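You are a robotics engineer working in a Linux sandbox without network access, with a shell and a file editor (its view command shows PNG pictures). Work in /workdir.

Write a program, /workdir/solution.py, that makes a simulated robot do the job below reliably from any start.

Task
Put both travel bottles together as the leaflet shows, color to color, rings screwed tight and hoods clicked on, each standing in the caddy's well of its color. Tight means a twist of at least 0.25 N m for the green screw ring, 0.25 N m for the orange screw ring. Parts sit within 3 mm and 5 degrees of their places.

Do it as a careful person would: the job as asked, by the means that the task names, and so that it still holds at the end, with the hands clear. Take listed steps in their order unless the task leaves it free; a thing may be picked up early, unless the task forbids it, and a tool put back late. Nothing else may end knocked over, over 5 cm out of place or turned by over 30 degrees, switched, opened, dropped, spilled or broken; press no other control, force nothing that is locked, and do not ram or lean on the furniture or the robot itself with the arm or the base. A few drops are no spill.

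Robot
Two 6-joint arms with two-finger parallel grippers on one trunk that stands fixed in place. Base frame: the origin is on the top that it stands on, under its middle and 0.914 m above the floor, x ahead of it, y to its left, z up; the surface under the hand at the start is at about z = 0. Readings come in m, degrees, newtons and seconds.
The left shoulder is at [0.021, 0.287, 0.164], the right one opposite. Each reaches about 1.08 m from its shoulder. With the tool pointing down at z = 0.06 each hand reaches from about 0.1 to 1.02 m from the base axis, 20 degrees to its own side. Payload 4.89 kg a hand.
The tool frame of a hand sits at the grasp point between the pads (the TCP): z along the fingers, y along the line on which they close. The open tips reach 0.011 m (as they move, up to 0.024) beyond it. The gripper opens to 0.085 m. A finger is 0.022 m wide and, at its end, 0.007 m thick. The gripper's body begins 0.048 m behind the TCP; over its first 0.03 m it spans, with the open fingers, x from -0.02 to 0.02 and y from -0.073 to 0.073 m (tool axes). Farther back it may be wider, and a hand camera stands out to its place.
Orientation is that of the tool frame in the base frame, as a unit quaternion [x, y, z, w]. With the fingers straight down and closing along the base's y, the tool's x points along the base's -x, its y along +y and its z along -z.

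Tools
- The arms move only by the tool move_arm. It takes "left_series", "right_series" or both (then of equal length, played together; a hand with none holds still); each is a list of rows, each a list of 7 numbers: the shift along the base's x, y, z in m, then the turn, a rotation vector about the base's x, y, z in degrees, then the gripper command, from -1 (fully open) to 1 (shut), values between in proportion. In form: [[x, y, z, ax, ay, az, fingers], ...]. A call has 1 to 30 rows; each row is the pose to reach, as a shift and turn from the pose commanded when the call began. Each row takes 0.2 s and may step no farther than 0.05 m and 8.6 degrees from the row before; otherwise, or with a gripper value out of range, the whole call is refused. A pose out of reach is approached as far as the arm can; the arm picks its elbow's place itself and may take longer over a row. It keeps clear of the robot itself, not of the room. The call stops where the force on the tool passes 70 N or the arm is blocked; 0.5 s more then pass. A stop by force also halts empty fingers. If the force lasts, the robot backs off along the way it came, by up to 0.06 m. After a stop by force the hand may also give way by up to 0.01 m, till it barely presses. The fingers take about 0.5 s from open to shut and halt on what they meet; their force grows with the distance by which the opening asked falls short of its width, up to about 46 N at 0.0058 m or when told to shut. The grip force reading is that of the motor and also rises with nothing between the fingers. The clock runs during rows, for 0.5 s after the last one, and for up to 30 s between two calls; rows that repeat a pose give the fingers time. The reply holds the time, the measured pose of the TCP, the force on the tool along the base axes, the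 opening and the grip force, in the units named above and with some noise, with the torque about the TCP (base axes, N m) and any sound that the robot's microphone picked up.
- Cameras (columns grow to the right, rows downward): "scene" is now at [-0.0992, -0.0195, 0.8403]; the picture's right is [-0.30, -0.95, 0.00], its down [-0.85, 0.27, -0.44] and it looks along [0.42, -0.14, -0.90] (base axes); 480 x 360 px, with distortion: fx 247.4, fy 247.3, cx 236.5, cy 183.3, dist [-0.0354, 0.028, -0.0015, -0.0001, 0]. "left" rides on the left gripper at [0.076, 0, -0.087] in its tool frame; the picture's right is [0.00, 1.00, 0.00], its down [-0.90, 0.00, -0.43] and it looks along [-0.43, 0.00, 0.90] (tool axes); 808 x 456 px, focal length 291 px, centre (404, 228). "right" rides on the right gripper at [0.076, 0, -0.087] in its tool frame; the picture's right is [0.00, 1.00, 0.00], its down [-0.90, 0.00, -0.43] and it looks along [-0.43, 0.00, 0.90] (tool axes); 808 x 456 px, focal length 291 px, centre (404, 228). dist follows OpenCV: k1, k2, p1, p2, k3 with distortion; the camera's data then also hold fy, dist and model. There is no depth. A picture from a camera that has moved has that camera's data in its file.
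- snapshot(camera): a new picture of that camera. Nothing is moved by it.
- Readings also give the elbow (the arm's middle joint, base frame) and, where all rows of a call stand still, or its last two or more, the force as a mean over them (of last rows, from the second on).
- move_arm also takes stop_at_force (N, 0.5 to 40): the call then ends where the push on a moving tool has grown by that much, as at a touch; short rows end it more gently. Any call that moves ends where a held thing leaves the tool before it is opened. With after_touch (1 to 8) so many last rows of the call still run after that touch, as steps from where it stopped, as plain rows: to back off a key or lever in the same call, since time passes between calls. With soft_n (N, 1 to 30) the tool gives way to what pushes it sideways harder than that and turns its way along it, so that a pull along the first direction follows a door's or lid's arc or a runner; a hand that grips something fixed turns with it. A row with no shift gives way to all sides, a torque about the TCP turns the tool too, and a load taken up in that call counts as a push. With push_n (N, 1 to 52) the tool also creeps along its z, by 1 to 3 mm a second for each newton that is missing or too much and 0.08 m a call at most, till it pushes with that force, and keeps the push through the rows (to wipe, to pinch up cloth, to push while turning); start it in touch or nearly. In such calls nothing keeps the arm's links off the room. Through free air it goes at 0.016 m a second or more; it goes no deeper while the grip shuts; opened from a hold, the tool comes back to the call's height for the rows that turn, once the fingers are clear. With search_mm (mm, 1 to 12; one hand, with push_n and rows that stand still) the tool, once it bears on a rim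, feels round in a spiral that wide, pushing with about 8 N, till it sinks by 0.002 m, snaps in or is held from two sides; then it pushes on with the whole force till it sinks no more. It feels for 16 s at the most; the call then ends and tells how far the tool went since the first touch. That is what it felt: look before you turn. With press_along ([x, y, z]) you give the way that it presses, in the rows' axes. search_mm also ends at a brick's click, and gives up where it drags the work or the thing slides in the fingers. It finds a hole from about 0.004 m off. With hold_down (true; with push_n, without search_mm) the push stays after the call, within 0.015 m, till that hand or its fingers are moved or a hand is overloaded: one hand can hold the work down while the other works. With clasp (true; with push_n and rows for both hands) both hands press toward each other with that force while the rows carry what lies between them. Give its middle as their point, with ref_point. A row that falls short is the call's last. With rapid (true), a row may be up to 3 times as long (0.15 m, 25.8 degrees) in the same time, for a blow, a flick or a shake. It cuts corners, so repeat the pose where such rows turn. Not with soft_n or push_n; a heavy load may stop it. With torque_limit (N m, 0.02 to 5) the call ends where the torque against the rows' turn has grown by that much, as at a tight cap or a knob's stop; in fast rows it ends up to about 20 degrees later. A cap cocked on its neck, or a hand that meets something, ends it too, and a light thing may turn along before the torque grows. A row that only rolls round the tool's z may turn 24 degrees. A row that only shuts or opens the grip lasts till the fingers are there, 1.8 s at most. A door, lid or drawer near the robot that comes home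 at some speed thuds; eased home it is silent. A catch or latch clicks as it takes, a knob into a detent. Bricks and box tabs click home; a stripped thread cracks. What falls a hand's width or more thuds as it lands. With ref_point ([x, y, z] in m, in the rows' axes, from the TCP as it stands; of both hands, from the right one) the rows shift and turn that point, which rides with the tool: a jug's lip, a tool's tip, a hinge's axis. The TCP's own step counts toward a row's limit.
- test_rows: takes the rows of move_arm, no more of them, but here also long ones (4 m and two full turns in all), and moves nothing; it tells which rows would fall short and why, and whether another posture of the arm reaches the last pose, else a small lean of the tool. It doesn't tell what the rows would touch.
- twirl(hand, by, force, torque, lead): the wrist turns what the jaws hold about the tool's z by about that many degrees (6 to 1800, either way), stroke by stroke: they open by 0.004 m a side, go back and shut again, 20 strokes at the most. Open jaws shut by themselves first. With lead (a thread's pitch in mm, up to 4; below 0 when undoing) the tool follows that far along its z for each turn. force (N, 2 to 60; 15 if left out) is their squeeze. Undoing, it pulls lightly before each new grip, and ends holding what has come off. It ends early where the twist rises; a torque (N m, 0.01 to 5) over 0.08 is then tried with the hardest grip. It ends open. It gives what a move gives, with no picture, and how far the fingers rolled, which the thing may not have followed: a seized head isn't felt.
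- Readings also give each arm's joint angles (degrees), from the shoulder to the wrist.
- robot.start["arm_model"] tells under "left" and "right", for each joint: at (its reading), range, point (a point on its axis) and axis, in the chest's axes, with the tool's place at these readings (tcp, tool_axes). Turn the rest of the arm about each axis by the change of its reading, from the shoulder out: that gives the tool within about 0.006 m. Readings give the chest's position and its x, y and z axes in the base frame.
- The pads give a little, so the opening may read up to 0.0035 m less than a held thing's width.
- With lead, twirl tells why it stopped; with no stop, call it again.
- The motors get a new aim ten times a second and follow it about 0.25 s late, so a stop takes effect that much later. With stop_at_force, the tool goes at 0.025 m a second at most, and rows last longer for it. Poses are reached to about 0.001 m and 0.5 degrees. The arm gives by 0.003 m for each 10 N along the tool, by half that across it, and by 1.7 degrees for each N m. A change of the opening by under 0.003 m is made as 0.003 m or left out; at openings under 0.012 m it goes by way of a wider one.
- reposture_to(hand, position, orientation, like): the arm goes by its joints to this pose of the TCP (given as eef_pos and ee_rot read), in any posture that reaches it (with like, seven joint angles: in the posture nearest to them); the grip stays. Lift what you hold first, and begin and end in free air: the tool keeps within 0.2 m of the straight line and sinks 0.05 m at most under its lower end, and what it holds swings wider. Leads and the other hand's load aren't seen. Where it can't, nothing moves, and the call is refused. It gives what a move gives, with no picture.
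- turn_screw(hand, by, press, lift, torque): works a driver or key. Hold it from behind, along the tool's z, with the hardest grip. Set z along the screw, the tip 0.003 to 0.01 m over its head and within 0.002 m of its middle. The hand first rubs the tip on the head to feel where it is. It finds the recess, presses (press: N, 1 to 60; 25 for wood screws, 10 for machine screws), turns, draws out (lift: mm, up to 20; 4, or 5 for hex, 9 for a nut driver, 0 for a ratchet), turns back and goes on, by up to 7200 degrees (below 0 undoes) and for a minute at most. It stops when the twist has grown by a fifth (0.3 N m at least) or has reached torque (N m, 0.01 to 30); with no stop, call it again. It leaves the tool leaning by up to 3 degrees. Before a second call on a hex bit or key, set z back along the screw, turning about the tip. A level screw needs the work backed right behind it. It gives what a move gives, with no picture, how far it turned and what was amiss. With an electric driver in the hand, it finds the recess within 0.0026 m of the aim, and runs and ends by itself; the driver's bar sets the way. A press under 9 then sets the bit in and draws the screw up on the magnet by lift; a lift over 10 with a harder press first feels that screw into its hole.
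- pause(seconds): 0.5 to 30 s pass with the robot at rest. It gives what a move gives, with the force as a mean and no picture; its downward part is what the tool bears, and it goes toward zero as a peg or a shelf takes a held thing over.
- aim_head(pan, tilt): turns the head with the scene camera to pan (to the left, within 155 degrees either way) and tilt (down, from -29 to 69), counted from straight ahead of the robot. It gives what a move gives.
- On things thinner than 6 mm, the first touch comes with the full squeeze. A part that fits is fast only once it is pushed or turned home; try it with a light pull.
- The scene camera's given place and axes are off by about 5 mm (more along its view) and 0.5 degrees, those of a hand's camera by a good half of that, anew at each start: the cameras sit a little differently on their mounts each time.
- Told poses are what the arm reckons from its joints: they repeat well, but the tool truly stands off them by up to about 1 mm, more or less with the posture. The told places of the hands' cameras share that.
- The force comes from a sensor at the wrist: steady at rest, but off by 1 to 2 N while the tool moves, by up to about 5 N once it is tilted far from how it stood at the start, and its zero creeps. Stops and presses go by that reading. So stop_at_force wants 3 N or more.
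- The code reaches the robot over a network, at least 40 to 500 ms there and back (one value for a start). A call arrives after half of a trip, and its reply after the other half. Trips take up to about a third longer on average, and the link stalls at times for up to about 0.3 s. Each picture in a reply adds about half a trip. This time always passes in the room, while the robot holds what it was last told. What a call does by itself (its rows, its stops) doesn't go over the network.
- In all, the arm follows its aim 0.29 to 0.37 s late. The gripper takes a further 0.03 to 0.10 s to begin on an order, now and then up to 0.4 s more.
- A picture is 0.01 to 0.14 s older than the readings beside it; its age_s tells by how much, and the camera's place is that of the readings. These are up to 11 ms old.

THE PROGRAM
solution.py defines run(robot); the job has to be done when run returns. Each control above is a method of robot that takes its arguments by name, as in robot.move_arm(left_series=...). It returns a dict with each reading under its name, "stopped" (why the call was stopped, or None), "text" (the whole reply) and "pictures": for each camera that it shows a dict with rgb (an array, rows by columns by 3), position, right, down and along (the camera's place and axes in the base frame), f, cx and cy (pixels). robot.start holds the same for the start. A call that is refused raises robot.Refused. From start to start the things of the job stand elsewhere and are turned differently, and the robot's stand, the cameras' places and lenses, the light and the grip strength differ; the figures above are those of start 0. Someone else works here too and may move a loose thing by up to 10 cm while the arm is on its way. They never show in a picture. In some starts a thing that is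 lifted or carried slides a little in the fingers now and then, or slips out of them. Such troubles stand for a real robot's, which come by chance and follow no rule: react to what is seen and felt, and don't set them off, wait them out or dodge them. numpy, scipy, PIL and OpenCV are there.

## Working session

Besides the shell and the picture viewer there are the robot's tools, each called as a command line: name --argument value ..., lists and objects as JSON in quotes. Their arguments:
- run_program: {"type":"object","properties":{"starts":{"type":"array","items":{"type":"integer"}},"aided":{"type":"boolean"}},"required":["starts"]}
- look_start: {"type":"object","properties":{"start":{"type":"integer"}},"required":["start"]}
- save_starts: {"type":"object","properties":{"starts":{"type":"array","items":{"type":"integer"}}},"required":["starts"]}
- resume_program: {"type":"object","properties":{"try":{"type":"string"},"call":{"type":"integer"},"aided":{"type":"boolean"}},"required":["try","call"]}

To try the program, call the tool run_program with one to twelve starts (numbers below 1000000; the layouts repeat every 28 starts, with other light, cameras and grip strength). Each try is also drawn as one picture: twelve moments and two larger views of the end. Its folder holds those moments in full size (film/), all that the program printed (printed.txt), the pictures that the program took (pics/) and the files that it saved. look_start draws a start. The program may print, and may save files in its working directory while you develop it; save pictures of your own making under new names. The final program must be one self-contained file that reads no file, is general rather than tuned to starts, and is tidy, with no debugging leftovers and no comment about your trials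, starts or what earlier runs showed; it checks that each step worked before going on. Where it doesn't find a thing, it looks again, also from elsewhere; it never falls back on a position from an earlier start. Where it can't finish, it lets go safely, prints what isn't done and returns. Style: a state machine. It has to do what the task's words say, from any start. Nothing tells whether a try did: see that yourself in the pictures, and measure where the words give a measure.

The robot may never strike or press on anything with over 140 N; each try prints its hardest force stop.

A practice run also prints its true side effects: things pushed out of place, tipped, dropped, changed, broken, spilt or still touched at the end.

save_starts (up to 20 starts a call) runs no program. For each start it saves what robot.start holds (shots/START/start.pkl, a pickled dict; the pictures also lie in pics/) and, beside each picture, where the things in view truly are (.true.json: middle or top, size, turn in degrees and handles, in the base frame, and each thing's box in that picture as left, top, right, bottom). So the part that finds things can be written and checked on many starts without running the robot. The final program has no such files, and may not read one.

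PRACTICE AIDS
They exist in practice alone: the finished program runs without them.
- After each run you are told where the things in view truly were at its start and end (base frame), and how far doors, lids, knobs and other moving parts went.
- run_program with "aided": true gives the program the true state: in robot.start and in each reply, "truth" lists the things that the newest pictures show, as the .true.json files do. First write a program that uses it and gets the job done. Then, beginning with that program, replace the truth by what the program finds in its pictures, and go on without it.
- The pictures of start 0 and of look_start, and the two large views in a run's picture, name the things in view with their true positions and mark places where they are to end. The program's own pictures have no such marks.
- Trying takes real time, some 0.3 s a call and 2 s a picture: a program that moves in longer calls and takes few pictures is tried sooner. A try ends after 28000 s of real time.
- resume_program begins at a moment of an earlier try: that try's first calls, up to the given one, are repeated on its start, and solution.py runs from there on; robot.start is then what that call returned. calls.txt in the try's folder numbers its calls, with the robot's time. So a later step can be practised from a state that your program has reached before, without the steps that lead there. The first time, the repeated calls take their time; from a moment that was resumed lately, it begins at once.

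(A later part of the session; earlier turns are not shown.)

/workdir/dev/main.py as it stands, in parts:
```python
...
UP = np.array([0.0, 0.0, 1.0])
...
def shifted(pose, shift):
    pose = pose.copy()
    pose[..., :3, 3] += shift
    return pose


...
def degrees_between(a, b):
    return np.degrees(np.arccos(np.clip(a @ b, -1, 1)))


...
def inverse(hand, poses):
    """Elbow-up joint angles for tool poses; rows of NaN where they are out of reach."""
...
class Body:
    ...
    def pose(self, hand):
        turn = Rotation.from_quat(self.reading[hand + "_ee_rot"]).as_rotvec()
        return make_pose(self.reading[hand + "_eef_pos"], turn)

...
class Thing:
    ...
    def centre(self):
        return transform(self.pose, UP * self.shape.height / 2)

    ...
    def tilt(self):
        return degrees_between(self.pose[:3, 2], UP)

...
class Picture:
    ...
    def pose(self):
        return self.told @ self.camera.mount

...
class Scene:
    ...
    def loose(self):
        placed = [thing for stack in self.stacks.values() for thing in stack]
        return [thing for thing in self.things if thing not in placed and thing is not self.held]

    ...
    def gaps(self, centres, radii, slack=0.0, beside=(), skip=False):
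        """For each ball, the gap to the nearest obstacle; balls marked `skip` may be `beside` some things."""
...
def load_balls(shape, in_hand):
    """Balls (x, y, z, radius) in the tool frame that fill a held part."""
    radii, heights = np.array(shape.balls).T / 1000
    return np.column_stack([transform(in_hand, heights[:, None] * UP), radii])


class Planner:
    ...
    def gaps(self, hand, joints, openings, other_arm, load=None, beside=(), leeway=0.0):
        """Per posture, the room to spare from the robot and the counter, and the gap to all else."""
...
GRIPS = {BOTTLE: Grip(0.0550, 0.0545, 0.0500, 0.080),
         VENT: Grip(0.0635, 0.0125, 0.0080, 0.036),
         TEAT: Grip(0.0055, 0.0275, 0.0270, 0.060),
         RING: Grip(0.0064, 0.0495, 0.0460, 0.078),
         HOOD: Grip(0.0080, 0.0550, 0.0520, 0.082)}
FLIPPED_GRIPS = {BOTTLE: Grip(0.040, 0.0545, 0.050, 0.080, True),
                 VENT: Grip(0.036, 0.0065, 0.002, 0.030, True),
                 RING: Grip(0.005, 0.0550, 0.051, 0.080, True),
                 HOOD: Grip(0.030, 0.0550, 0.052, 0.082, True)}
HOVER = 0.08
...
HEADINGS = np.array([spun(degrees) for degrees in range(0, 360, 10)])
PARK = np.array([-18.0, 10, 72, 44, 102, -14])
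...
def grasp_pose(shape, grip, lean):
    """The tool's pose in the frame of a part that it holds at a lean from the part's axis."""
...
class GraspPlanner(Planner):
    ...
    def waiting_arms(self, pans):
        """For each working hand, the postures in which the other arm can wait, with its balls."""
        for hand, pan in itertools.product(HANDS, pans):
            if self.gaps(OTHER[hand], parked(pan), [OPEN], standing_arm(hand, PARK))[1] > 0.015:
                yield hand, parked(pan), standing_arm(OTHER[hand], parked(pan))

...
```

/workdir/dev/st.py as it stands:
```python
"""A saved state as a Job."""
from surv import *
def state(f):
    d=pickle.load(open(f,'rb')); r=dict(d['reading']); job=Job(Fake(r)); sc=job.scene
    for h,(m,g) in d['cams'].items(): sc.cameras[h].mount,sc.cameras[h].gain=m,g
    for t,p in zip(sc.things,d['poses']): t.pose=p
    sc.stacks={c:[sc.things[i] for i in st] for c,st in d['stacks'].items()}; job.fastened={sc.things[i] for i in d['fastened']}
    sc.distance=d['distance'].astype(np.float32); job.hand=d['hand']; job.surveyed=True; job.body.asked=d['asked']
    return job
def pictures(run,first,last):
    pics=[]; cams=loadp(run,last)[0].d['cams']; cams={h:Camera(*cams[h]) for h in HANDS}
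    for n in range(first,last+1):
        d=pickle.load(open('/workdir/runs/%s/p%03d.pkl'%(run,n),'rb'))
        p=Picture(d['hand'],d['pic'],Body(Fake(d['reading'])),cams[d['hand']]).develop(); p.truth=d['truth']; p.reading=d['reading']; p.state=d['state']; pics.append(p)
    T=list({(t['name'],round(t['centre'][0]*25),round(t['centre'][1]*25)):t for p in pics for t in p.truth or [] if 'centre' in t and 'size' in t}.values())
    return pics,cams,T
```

```bash
cd /workdir && cat > tmp/t66.py <<'EOF'
import sys; sys.path.insert(0,'/workdir/dev')
from st import *
fs=sorted(glob.glob('/workdir/runs/%s/s*.pkl'%sys.argv[1]),key=lambda f:int(f.split('/s')[-1][:-4])); f=[f for f in fs if int(f.split('/s')[-1][:-4])>=int(sys.argv[2])][0]
job=state(f); sc=job.scene; pl=job.planner; LW=0.018
x=np.array(list(map(float,sys.argv[3].split(','))))
th=min([t for t in sc.loose() if t.pose is not None],key=lambda t:np.linalg.norm(t.centre[:2]-x)); print(f[-8:],th,th.centre.round(3),th.tilt.round(),th.pose[:3,2].round(2))
out=[]
for grips in (GRIPS,FLIPPED_GRIPS):
 if th.shape in grips:
  grip=grips[th.shape]
  for hand,park,other in pl.waiting_arms([-18,-85]):
   for lean in range(-90,91,15):
    grasp=grasp_pose(th.shape,grip,lean); poses=th.pose@HEADINGS@grasp; load=load_balls(th.shape,np.linalg.inv(grasp))
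    poses=poses[(np.abs(poses[:, 2, 1]) < max(0.1, 1.2 - th.tilt / 40)) & (poses[:, 2, 2] < 0)]
    if not len(poses): continue
    for wname,w in (('up',np.broadcast_to(HOVER*UP,(len(poses),3))),('back',-HOVER*poses[:,:3,2])):
        rows=[]
        for share in (0,.25,.5,.75,1):
            q=inverse(hand,shifted(poses,share*w)); ok=~np.isnan(q).any(1); q[~ok]=PARK
            s,g=pl.gaps(hand,q,(grip.wide,grip.width),other,None,[th],LW*(1-share)); s2,g2=pl.gaps(hand,q,(grip.wide,grip.width),other,load-[0,0,0,0.035*(1-share)],[th],LW*(1-share))
            rows.append(np.where(ok[:,None],np.column_stack([s,g,g2]),-1))
        rows=np.array(rows); v=np.minimum(rows[...,2].min(0)-0.003,rows[...,0].min(0)); k=v.argmax()
        out.append((v[k],'%s p%d %s lean %d %s tooltilt %.0f spare %s hand %s load %s'%(hand[0],park[0],'F'*grip.flipped,lean,wname,degrees_between(-poses[k,:3,2],UP),*((1000*rows[:,k,j]).round().astype(int) for j in range(3)))))
for v,s in sorted(out)[::-1][:7]: print('%5.0f'%(1000*v),s)
EOF
export OMP_NUM_THREADS=1; python3 tmp/t66.py 027_start35 300 0.385,-0.188;  python3 tmp/t66.py 027_start36 200 0.031,0.108; python3 tmp/t66.py 027_start39 420 0.699,-0.445; python3 tmp/t66.py 027_start28 815 0.57,-0.1;  python3 tmp/t66.py 027_start32 180 0.399,0.095
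```

```text
s301.pkl grey teat [ 0.385 -0.188  0.012] 113.0 [-0.79 -0.47 -0.39]
   -9 r p-85  lean 90 up tooltilt 23 spare [ 4 38 44 52 61] hand [-1 -6 -3 -4  3] load [-1 -6 -3 -4  3]
   -9 r p-85  lean -90 up tooltilt 23 spare [ 4 38 44 52 61] hand [-1 -6 -3 -4  3] load [-1 -6 -3 -4  3]
   -9 r p-18  lean 90 up tooltilt 23 spare [ 4 38 44 52 61] hand [-1 -6 -3 -4  3] load [-1 -6 -3 -4  3]
   -9 r p-18  lean -90 up tooltilt 23 spare [ 4 38 44 52 61] hand [-1 -6 -3 -4  3] load [-1 -6 -3 -4  3]
   -9 l p-85  lean 90 up tooltilt 23 spare [ 4 45 45 45 45] hand [-1 -6 -3 -4  3] load [-1 -6 -3 -4  3]
   -9 l p-85  lean -90 up tooltilt 23 spare [ 4 45 45 45 45] hand [-1 -6 -3 -4  3] load [-1 -6 -3 -4  3]
   -9 l p-18  lean 90 up tooltilt 23 spare [ 4 29 27 23 22] hand [-1 -6 -3 -4  3] load [-1 -6 -3 -4  3]
s226.pkl orange bottle [0.031 0.107 0.028] 90.0 [-0.98  0.21  0.  ]
   -6 l p-85  lean 45 up tooltilt 45 spare [-6 -5 -1  6  8] hand [107 122 138 155 173] load [67 58 50 47 38]
   -6 l p-85  lean 45 back tooltilt 45 spare [-6 -1  4  1 -1] hand [107 127 147 167 187] load [67 58 48 40 35]
   -6 l p-18  lean 45 up tooltilt 45 spare [-6 -5 -1  6  8] hand [107 122 138 155 173] load [67 58 50 47 38]
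   -6 l p-18  lean 45 back tooltilt 45 spare [-6 -1  4  1 -1] hand [107 127 147 167 187] load [67 58 48 40 35]
   -6 l p-85  lean -45 up tooltilt 45 spare [-6 -5 -1  6  8] hand [107 122 138 155 173] load [67 58 50 47 38]
   -6 l p-85  lean -45 back tooltilt 45 spare [-6 -1  5 14 20] hand [107 127 147 167 187] load [67 58 48 40 35]
   -6 l p-18  lean -45 up tooltilt 45 spare [-6 -5 -1  6  8] hand [107 122 138 155 173] load [67 58 50 47 38]
s420.pkl blue vent [ 0.698 -0.444  0.032] 143.0 [ 0.45  0.4  -0.8 ]
  -13 r p-85 F lean -45 up tooltilt 8 spare [56 56 56 56 56] hand [ -7 -10 -10  -7  -6] load [ -7 -10 -10  -7  -6]
  -13 r p-18 F lean -45 up tooltilt 8 spare [56 56 56 56 56] hand [ -7 -10 -10  -7  -6] load [ -7 -10 -10  -7  -6]
  -17 r p-85 F lean -45 back tooltilt 8 spare [56 56 56 56 56] hand [ -7 -12 -14 -12  -8] load [ -7 -12 -14 -12  -9]
  -17 r p-18 F lean -45 back tooltilt 8 spare [56 56 56 56 56] hand [ -7 -12 -14 -12  -8] load [ -7 -12 -14 -12  -9]
  -22 r p-85 F lean 0 up tooltilt 37 spare [98 98 98 98 98] hand [-17 -19 -18 -11 -11] load [-17 -19 -18 -11 -11]
  -22 r p-18 F lean 0 up tooltilt 37 spare [98 98 98 98 98] hand [-17 -19 -18 -11 -11] load [-17 -19 -18 -11 -11]
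  -23 r p-85 F lean 15 back tooltilt 22 spare [87 87 87 87 87] hand [-15 -11 -19 -20 -12] load [-15 -11 -19 -20 -12]
s822.pkl orange hood [ 0.57  -0.103  0.029] 108.0 [ 0.08 -0.95 -0.31]
  -22 r p-85 F lean 90 up tooltilt 18 spare [85 85 85 85 85] hand [ -1  -6 -10 -15 -19] load [ -1  -6 -10 -15 -19]
  -22 r p-85 F lean 90 back tooltilt 18 spare [85 85 85 85 85] hand [ -1  -6 -10 -15 -19] load [ -1  -6 -10 -15 -19]
  -22 r p-85 F lean 75 up tooltilt 3 spare [71 71 71 71 71] hand [ -1  -6 -10 -15 -19] load [ -1  -6 -10 -15 -19]
  -22 r p-85 F lean 75 back tooltilt 3 spare [71 71 71 71 71] hand [ -1  -6 -10 -15 -19] load [ -1  -6 -10 -15 -19]
  -22 r p-85 F lean 60 up tooltilt 12 spare [51 51 51 51 51] hand [ -1  -6 -10 -15 -19] load [ -1  -6 -10 -15 -19]
  -22 r p-85 F lean 60 back tooltilt 12 spare [51 51 51 51 51] hand [ -1  -6 -10 -15 -19] load [ -1  -6 -10 -15 -19]
  -22 r p-85 F lean -90 up tooltilt 18 spare [85 85 85 85 85] hand [ -1  -6 -10 -15 -19] load [ -1  -6 -10 -15 -19]
s189.pkl blue vent [0.399 0.094 0.016] 79.0 [0.71 0.68 0.19]
   11 r p-85 F lean -90 back tooltilt 11 spare [18 68 68 68 68] hand [24 24 28 26 25] load [24 24 28 19 14]
   11 r p-18 F lean -90 back tooltilt 11 spare [18 68 68 68 68] hand [24 24 28 26 25] load [24 24 28 19 14]
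   11 l p-85 F lean -90 back tooltilt 11 spare [18 57 57 57 57] hand [24 24 28 26 25] load [24 24 28 19 14]
   11 l p-18 F lean -90 back tooltilt 11 spare [18 57 57 57 57] hand [24 24 28 26 25] load [24 24 28 19 14]
    8 l p-85 F lean 75 back tooltilt 26 spare [ 8 42 42 41 40] hand [34 37 38 37 41] load [34 37 38 28 20]
    8 l p-18 F lean 75 back tooltilt 26 spare [ 8 42 42 41 40] hand [34 37 38 37 41] load [34 37 38 28 20]
    7 l p-85 F lean 90 back tooltilt 11 spare [18 57 57 57 57] hand [13 13 12 11 10] load [13 13 12 11 10]
```

```bash
cd /workdir && wc -l dev/src/*.py && cat dev/src/00_head.py dev/src/10_arm.py dev/src/15_parts.py
```

```text
   80 dev/src/00_head.py
  240 dev/src/10_arm.py
   84 dev/src/15_parts.py
  111 dev/src/20_picture.py
  127 dev/src/25_map.py
  258 dev/src/30_find.py
   66 dev/src/32_carve.py
  181 dev/src/35_scene.py
  143 dev/src/40_plan.py
  195 dev/src/45_grasp.py
  420 dev/src/50_job.py
 1905 total
"""Assembles two travel bottles in their caddy: bottles, vents, teats, screw rings, hoods.

The hand cameras survey the counter, calibrate themselves on its texture and map what
stands on it. A state machine then takes each part through look, grasp, carry, seat and
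check, and goes back to an earlier state whenever a check fails.
"""
import itertools
import re
from collections import Counter
from contextlib import suppress
from dataclasses import dataclass, field

import cv2
import numpy as np
from scipy import ndimage
from scipy.optimize import least_squares
from scipy.spatial.transform import Rotation

UP = np.array([0.0, 0.0, 1.0])
HANDS = ("left", "right")
OTHER = {"left": "right", "right": "left"}


class Trouble(Exception):
    """A step did not go as planned."""


# ---------------------------------------------------------------- poses (4 x 4 matrices)

def unit(v):
    return v / np.maximum(np.linalg.norm(v, axis=-1, keepdims=True), 1e-12)


def make_pose(position=(0, 0, 0), turn=(0, 0, 0)):
    pose = np.eye(4)
    pose[:3, :3] = Rotation.from_rotvec(turn).as_matrix()
    pose[:3, 3] = position
    return pose


def shifted(pose, shift):
    pose = pose.copy()
    pose[..., :3, 3] += shift
    return pose


def transform(pose, points):
    return points @ pose[:3, :3].T + pose[:3, 3]


def spun(degrees):
    return make_pose(turn=np.radians(degrees) * UP)


def tool_pose(position, yaw, lean=0.0):
    """Fingers down, leaning toward the heading `yaw`; the camera is on the other side."""
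    return shifted(spun(yaw) @ make_pose(turn=(0, np.radians(180 - lean), 0)), position)


def between(a, b, step=0.005):
    """Poses along the straight way from a to b."""
    shift = b[:3, 3] - a[:3, 3]
    turn = Rotation.from_matrix(b[:3, :3] @ a[:3, :3].T).as_rotvec()
    count = int(max(np.linalg.norm(shift) / step, np.linalg.norm(turn) / 0.03)) + 2
    shares = np.linspace(0, 1, count)[:, None]
    poses = shifted(np.tile(a, (count, 1, 1)), shares * shift)
    poses[:, :3, :3] = Rotation.from_rotvec(shares * turn).as_matrix() @ a[:3, :3]
    return poses


def degrees_between(a, b):
    return np.degrees(np.arccos(np.clip(a @ b, -1, 1)))


CELL = 0.006
GRID_ORIGIN = np.array([-0.15, -0.84, 0.0])
GRID_SIZE = (176, 281, 56)
CEILING = 0.28


# ---------------------------------------------------------------- the robot's shape

MIRROR = {"right": np.array([1.0, 1.0, 1.0]), "left": np.array([1.0, -1.0, 1.0])}
SHOULDER = np.array([0.06, -0.42, 0.164])
UPPER_ARM, FOREARM, SIDE_STEP, WRIST, TOOL = 0.425, 0.392, 0.134, 0.1, 0.242
JOINT_MIN = np.array([-165.0, -90, 12, -60, 14, -171])
JOINT_MAX = np.array([165.0, 105, 161, 268, 166, 171])
OPEN = 0.085
CAMERA_MOUNT = make_pose((0.076, 0, -0.087), (0, -0.443, 0)) @ spun(90)


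def finger_reach(opening):
    """How far the finger tips stand beyond the TCP."""
    return 0.023 - 0.012 * (opening / OPEN) ** 3


def arm_frames(hand, joints):
    """Joint centres and axes, and the tool's pose, for rows of six joint angles."""
    q = np.radians(np.atleast_2d(joints)).T[..., None]
    out = np.cos(q[0]) * [1, 0, 0] + np.sin(q[0]) * [0, 1, 0]
    side = np.cross(UP, out)
    bend, pitch = q[1] + q[2], q[1] + q[2] - q[3]
    elbow = SHOULDER + UPPER_ARM * (np.sin(q[1]) * out + np.cos(q[1]) * UP)
    wrist = elbow + FOREARM * (np.sin(bend) * out + np.cos(bend) * UP)
    ahead = np.cos(pitch) * out - np.sin(pitch) * UP
    z = np.cos(q[4]) * side - np.sin(q[4]) * (np.cos(pitch) * UP + np.sin(pitch) * out)
    x = -np.cos(q[5]) * ahead - np.sin(q[5]) * np.cross(z, ahead)
    tcp = wrist + SIDE_STEP * side + WRIST * ahead + TOOL * z
    elbow, wrist, side, ahead, x, z, tcp = (
        v * MIRROR[hand] for v in (elbow, wrist, side, ahead, x, z, tcp))
    tool = np.tile(np.eye(4), (len(tcp), 1, 1))
    tool[:, :3] = np.stack([x, np.cross(z, x), z, tcp], axis=2)
    return elbow, wrist, side, ahead, tool


def forward(hand, joints):
    return arm_frames(hand, joints)[-1]


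def inverse(hand, poses):
    """Elbow-up joint angles for tool poses; rows of NaN where they are out of reach."""
    poses = np.reshape(poses, (-1, 4, 4))
    x, z, tcp = (poses[:, :3, k] * MIRROR[hand] for k in (0, 2, 3))
    centre = tcp - TOOL * z - SHOULDER
    with np.errstate(invalid="ignore", divide="ignore"):
        pan = (np.arctan2(centre[:, 1], centre[:, 0])
               - np.arcsin(SIDE_STEP / np.hypot(centre[:, 0], centre[:, 1])))
        out = np.stack([np.cos(pan), np.sin(pan), 0 * pan], axis=1)
        swing = np.arccos(np.sum(z * np.cross(UP, out), axis=1))
        pitch = np.arctan2(-np.sum(z * out, axis=1), -z[:, 2])
        ahead = np.cos(pitch)[:, None] * out - np.sin(pitch)[:, None] * UP
        wrist = centre - WRIST * ahead
        far, high = np.sum(wrist * out, axis=1), wrist[:, 2]
        bend = np.arccos((far ** 2 + high ** 2 - UPPER_ARM ** 2 - FOREARM ** 2)
                         / (2 * UPPER_ARM * FOREARM))
    lift = np.arctan2(far, high) - np.arctan2(FOREARM * np.sin(bend),
                                              UPPER_ARM + FOREARM * np.cos(bend))
    roll = np.arctan2(-np.sum(x * np.cross(z, ahead), axis=1), -np.sum(x * ahead, axis=1))
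    joints = np.degrees(np.stack([pan, lift, bend, lift + bend - pitch, swing, roll], axis=1))
    middle = (JOINT_MIN + JOINT_MAX) / 2
    joints = (joints - middle + 180) % 360 - 180 + middle
    joints[~np.all((joints > JOINT_MIN) & (joints < JOINT_MAX), axis=1)] = np.nan
    return joints


def hand_balls(opening):
    """Balls (x, y, z, radius) in the tool frame that fill the gripper and its camera."""
    pad, tip = opening / 2, finger_reach(opening)
    finger = [(x, pad + 0.004, tip - back, 0.005) for x in (-0.006, 0.006)
              for back in (0.005, 0.014, 0.023)]
    finger += [(0, pad + 0.005, tip - 0.036, 0.011), (0, pad + 0.015, tip - 0.052, 0.013),
               (0, 0.7 * pad + 0.028, -0.056, 0.016), (0, 0.35 * pad + 0.044, -0.08, 0.016)]
    balls = [(x, sign * y, z, r) for sign in (1, -1) for x, y, z, r in finger]
    balls += [(0, 0, -0.095, 0.038), (0, 0, -0.13, 0.04), (0, 0, -0.162, 0.04),
              (0.05, 0, -0.105, 0.02), (0.08, 0, -0.1, 0.023)]
    return np.array(balls)


# Links from the foot to the flange: radius and number of balls.
LINKS = {"foot": (0.062, 4), "shoulder": (0.06, 5), "upper": (0.05, 10), "elbow": (0.055, 3),
         "fore": (0.039, 11), "wrist1": (0.04, 4), "wrist2": (0.04, 4), "wrist3": (0.04, 3)}
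BALL_LINK = np.array([name for name, (_, count) in LINKS.items() for _ in range(count)]
                     + ["hand"] * len(hand_balls(OPEN)))


def arm_balls(hand, joints, opening):
    """Centres (postures x balls x 3) and radii of the balls that fill an arm."""
    elbow, wrist, side, ahead, tool = arm_frames(hand, joints)
    shoulder = SHOULDER * MIRROR[hand] + 0 * side
    cross, z = wrist + SIDE_STEP * side, tool[:, :3, 2]
    flange = cross + WRIST * ahead
    ends = [(shoulder - 0.15 * UP, shoulder + 0.02 * UP),
            (shoulder + 0.038 * side, shoulder + 0.158 * side),
            (shoulder + 0.138 * side, elbow + 0.138 * side),
            (elbow + 0.027 * side, elbow + 0.147 * side),
            (elbow + 0.007 * side, wrist + 0.007 * side),
            (wrist - 0.013 * side, wrist + 0.127 * side),
            (cross - 0.01 * ahead, cross + 0.11 * ahead),
            (flange - 0.02 * z, flange + 0.06 * z)]
    gripper = hand_balls(opening)
    centres = [np.linspace(a, b, count, axis=1) for (a, b), (_, count) in zip(ends, LINKS.values())]
    centres.append(carried(tool, gripper[:, :3]))
    radii = [radius for radius, count in LINKS.values() for _ in range(count)]
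    return np.concatenate(centres, axis=1), np.concatenate([radii, gripper[:, 3]])


def carried(poses, points):
    """Points of the tool frame in the base frame, for each of the tool's poses."""
    return points @ poses[:, :3, :3].transpose(0, 2, 1) + poses[:, None, :3, 3]


def ball_gaps(centres, radii, others, other_radii):
    """For each ball, the gap to the nearest of the others."""
    squares = ((centres ** 2).sum(-1)[..., None] + (others ** 2).sum(-1)[..., None, :]
               - 2 * centres @ np.swapaxes(others, -1, -2))
    return (np.sqrt(np.maximum(squares, 0)) - other_radii).min(-1) - radii


# The trunk between the arms: its foot, the plate on that, the mast and the head.
TRUNK = np.concatenate([np.linspace(a, b, count) for a, b, count in (
    ((0, 0, 0, 0.05), (0, 0, 0.05, 0.05), 4),
    ((-0.09, 0, 0.095, 0.03), (0.062, 0, 0.095, 0.03), 8),
    ((-0.01, 0, 0.1, 0.028), (-0.155, 0, 0.68, 0.028), 24),
    ((-0.155, 0, 0.72, 0.05), (-0.13, 0, 0.86, 0.08), 3))])


def links(*names):
    return np.isin(BALL_LINK, names)


# The distances that the arms keep from the robot itself.
TRUNK_MARGIN = np.where(links("elbow"), 0.022, 0.015)
OTHER_ARM_MARGIN = np.where(links("foot", "shoulder"), 0.036, 0.06)
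OWN_ARM_MARGINS = ((links("hand"), links("foot", "shoulder", "upper", "fore"), 0.033),
                   (links("wrist1", "wrist2", "wrist3"), links("foot", "shoulder", "upper"), 0.04))


def robot_gap(hand, joints, other_arm):
    """Room to spare between an arm and the rest of the robot, for each posture."""
    centres, radii = arm_balls(hand, joints, OPEN)
    gaps = np.minimum(ball_gaps(centres, radii, TRUNK[:, :3], TRUNK[:, 3]) - TRUNK_MARGIN,
                      ball_gaps(centres, radii, other_arm[:, :3], other_arm[:, 3] + OTHER_ARM_MARGIN))
    own = [ball_gaps(centres[:, a], radii[a], centres[:, b], radii[b]) - margin for a, b, margin in OWN_ARM_MARGINS]
    return np.hstack([gaps[:, ~links("foot")], *own]).min(1)


def standing_arm(hand, joints):
    """The balls (x, y, z, radius) of an arm in one posture."""
    centres, radii = arm_balls(hand, joints, OPEN)
    return np.column_stack([centres[0], radii])


# ---------------------------------------------------------------- moving

class Body:
    """The robot's controls in terms of poses, with its latest readings."""

    def __init__(self, robot):
        self.robot = robot
        self.reading = robot.start
        self.aim = {hand: self.pose(hand) for hand in HANDS}
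        self.asked = {hand: OPEN for hand in HANDS}
        self.clicks = 0

    def pose(self, hand):
        turn = Rotation.from_quat(self.reading[hand + "_ee_rot"]).as_rotvec()
        return make_pose(self.reading[hand + "_eef_pos"], turn)

    def joints(self, hand):
        return np.delete(self.reading[hand + "_joint angles"], 2).astype(float)

    def width(self, hand):
        return self.reading[hand + "_grip_width"]

    def gripping(self, hand):
        return self.reading[hand + "_gripper_force"] > 0.8

    def force(self, hand):
        return np.array(self.reading[hand + "_ft_force"])

    def balls(self, hand):
        return standing_arm(hand, self.joints(hand))

    def snapshot(self, hand):
        return self.robot.snapshot(camera=hand)["pictures"][hand]

    def send(self, hand, rows, **options):
        """Plays rows of shift and turn; tells whether they ran to their end."""
        fingers = float(np.clip(1 - 2 * self.asked[hand] / OPEN, -1, 1))
        series = [[*map(float, row), fingers] for row in rows]
        try:
            self.reading = self.robot.move_arm(**{hand + "_series": series}, **options)
        except self.robot.Refused as refusal:
            raise Trouble(f"the {hand} arm refused a move: {refusal}") from refusal
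        self.clicks += bool(re.search(r"heard.*(snap|click)", self.reading["text"]))
        aim = shifted(self.aim[hand], rows[-1][:3])
        aim[:3, :3] = Rotation.from_rotvec(rows[-1][3:], degrees=True).as_matrix() @ aim[:3, :3]
        now = self.pose(hand)
        error = now[:3, 3] - aim[:3, 3]
        twist = Rotation.from_matrix(now[:3, :3] @ aim[:3, :3].T).magnitude()
        if "out of reach" in self.reading["text"]:
            self.aim[hand] = now
            raise Trouble(f"the {hand} arm fell short of a pose")
        arrived = not self.reading["stopped"]
        if arrived and np.linalg.norm(error) < 0.0025 and twist < 0.02:
            self.aim[hand] = shifted(aim, 0.25 * error)
        else:
            self.aim[hand] = now
        return arrived

    def follow(self, hand, poses, step=0.045, **options):
        """Leads the tool through closely spaced poses; tells whether it came to their end."""
        poses = np.concatenate([self.aim[hand][None], poses])
        while len(poses) > 1:
            start = self.aim[hand]
            turns = Rotation.from_matrix(poses[:, :3, :3] @ start[:3, :3].T).as_rotvec(degrees=True)
            rows = np.hstack([poses[:, :3, 3] - start[:3, 3], turns])
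            steps = np.diff(rows[1:], axis=0, prepend=np.zeros((1, 6)))
            effort = np.maximum(np.linalg.norm(steps[:, :3], axis=1) / step,
                                np.linalg.norm(steps[:, 3:], axis=1) / 8.0).cumsum()
            fits = (effort < 29) & (np.linalg.norm(turns[1:], axis=1) < 165)
            end = len(fits) if fits.all() else int(np.argmin(fits))
            marks = np.linspace(0, effort[end - 1], int(effort[end - 1]) + 2)[1:]
            way = np.vstack([np.zeros(6), rows[1:end + 1]])
            series = np.stack([np.interp(marks, [0, *effort[:end]], column) for column in way.T], axis=1)
            if not self.send(hand, series, **options):
                return False
            poses = poses[end:]
        return True

    def slide(self, hand, goal, **options):
        """Moves the tool straight to a pose."""
        return self.follow(hand, between(self.aim[hand], goal)[1:], **options)

    def grip(self, hand, opening):
        self.asked[hand] = opening
        self.send(hand, np.zeros((2, 6)))
        return self.width(hand)


# ---------------------------------------------------------------- the parts

@dataclass(eq=False)
class Shape:
    """A solid of revolution. Profiles list (radius, height) in mm from its foot up."""
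    name: str
    pieces: list            # profiles of the convex pieces that show the part's colour
    bore: list = None       # the two ends of the passage through it
    radius: float = 0.0
    height: float = 0.0
    seat: float = 0.0       # height of its foot over the counter once it is put in its place
    rests: tuple = (0,)     # tilts of the axis at which it can lie on the counter
    balls: list = None      # radius and height of balls that fill it
    glass: "Shape" = None   # the transparent body under the colour
    seen: float = 0.45      # the agreement with a picture that confirms it where it is expected

    @property
    def body(self):
        return (self.glass or self).pieces


WELL = Shape("well", [[(40, 4.5), (41, 36)]], bore=[(28.5, 6), (28.8, 36)], radius=0.045, height=0.038)
GLASS = Shape("glass", [[(27.5, 0), (27.5, 79), (20.5, 90)], [(20.5, 90), (20.5, 105)]], height=0.105)
BOTTLE = Shape("bottle", [[(27.5, 41.7), (27.5, 71.7)]], radius=0.0275, height=0.105, seat=0.006,
               rests=(0, 90), balls=[(32, 17), (30, 50), (30, 83)], glass=GLASS, seen=0.2)
VENT = Shape("vent", [[(3.2, 0.5), (3.7, 52)], [(13.8, 50), (20.5, 59), (20.5, 59.7)], [(6, 60), (5.4, 72.3)]],
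             radius=0.0205, height=0.073, seat=0.053, rests=(0, 79, 143),
             balls=[(7, 5), (7, 18), (7, 32), (21, 60)])
TEAT = Shape("teat", [[(20.5, 1.2), (20.5, 2.2)], [(16.5, 2.5), (15.2, 14), (12.6, 19), (6.3, 26)],
                      [(5.7, 26), (6, 35.7), (3.9, 40)]],
             radius=0.0205, height=0.040, seat=0.113, rests=(0, 113), balls=[(21, 6), (12, 28)])
RING = Shape("ring", [[(28.2, 0), (28.2, 5.6)], [(25.5, 5), (24.4, 19)]], bore=[(22.2, 0.7), (16.1, 19)],
             radius=0.0285, height=0.019, seat=0.104, rests=(0, 104, 180), balls=[(30, 9)])
HOOD = Shape("hood", [[(29.2, 0), (29, 28), (27.2, 38.6), (25, 44), (20.4, 52.4), (17, 55.8)]],
             radius=0.0295, height=0.056, seat=0.104, rests=(0, 108, 180), balls=[(32, 13), (29, 30)])
LEAFLET = (BOTTLE, VENT, TEAT, RING, HOOD)
COLOURS = ("green", "orange")


def circles(profile):
    """Points round each circle of a profile, in m."""
    angles = np.linspace(0, 2 * np.pi, 48, endpoint=False)
    radius, height = np.array(profile, float).T[..., None] / 1000
    return np.stack([radius * np.cos(angles), radius * np.sin(angles), height + 0 * angles], axis=-1)


@dataclass(eq=False)
class Thing:
    shape: Shape
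    colour: str
    pose: np.ndarray = None     # of its foot, with z along its axis; None until it is seen

    def __str__(self):
        return f"{self.colour} {self.shape.name}"

    @property
    def centre(self):
        return transform(self.pose, UP * self.shape.height / 2)

    @property
    def tilt(self):
        return degrees_between(self.pose[:3, 2], UP)

    def distance(self, points):
        """Distance of points from the cylinder that encloses the thing."""
        offset = points - self.centre
        along = offset @ self.pose[:3, 2]
        across = np.sqrt(np.maximum((offset ** 2).sum(-1) - along ** 2, 0)) - self.shape.radius
        along = np.abs(along) - self.shape.height / 2
        return np.hypot(np.maximum(along, 0), np.maximum(across, 0)) + np.minimum(np.maximum(along, across), 0)


def resting(shape, place, tilt=0, heading=0):
    """The pose of a part that lies on the counter with its centre over a place."""
    pose = spun(heading) @ make_pose(turn=(0, np.radians(tilt), 0))
    lowest = transform(pose, circles(sum(shape.body, [])))[..., 2].min()
    middle = transform(pose, UP * shape.height / 2)
    return shifted(pose, [place[0] - middle[0], place[1] - middle[1], -lowest if tilt else 0])


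def upright(place, height):
    return make_pose((place[0], place[1], height))
```

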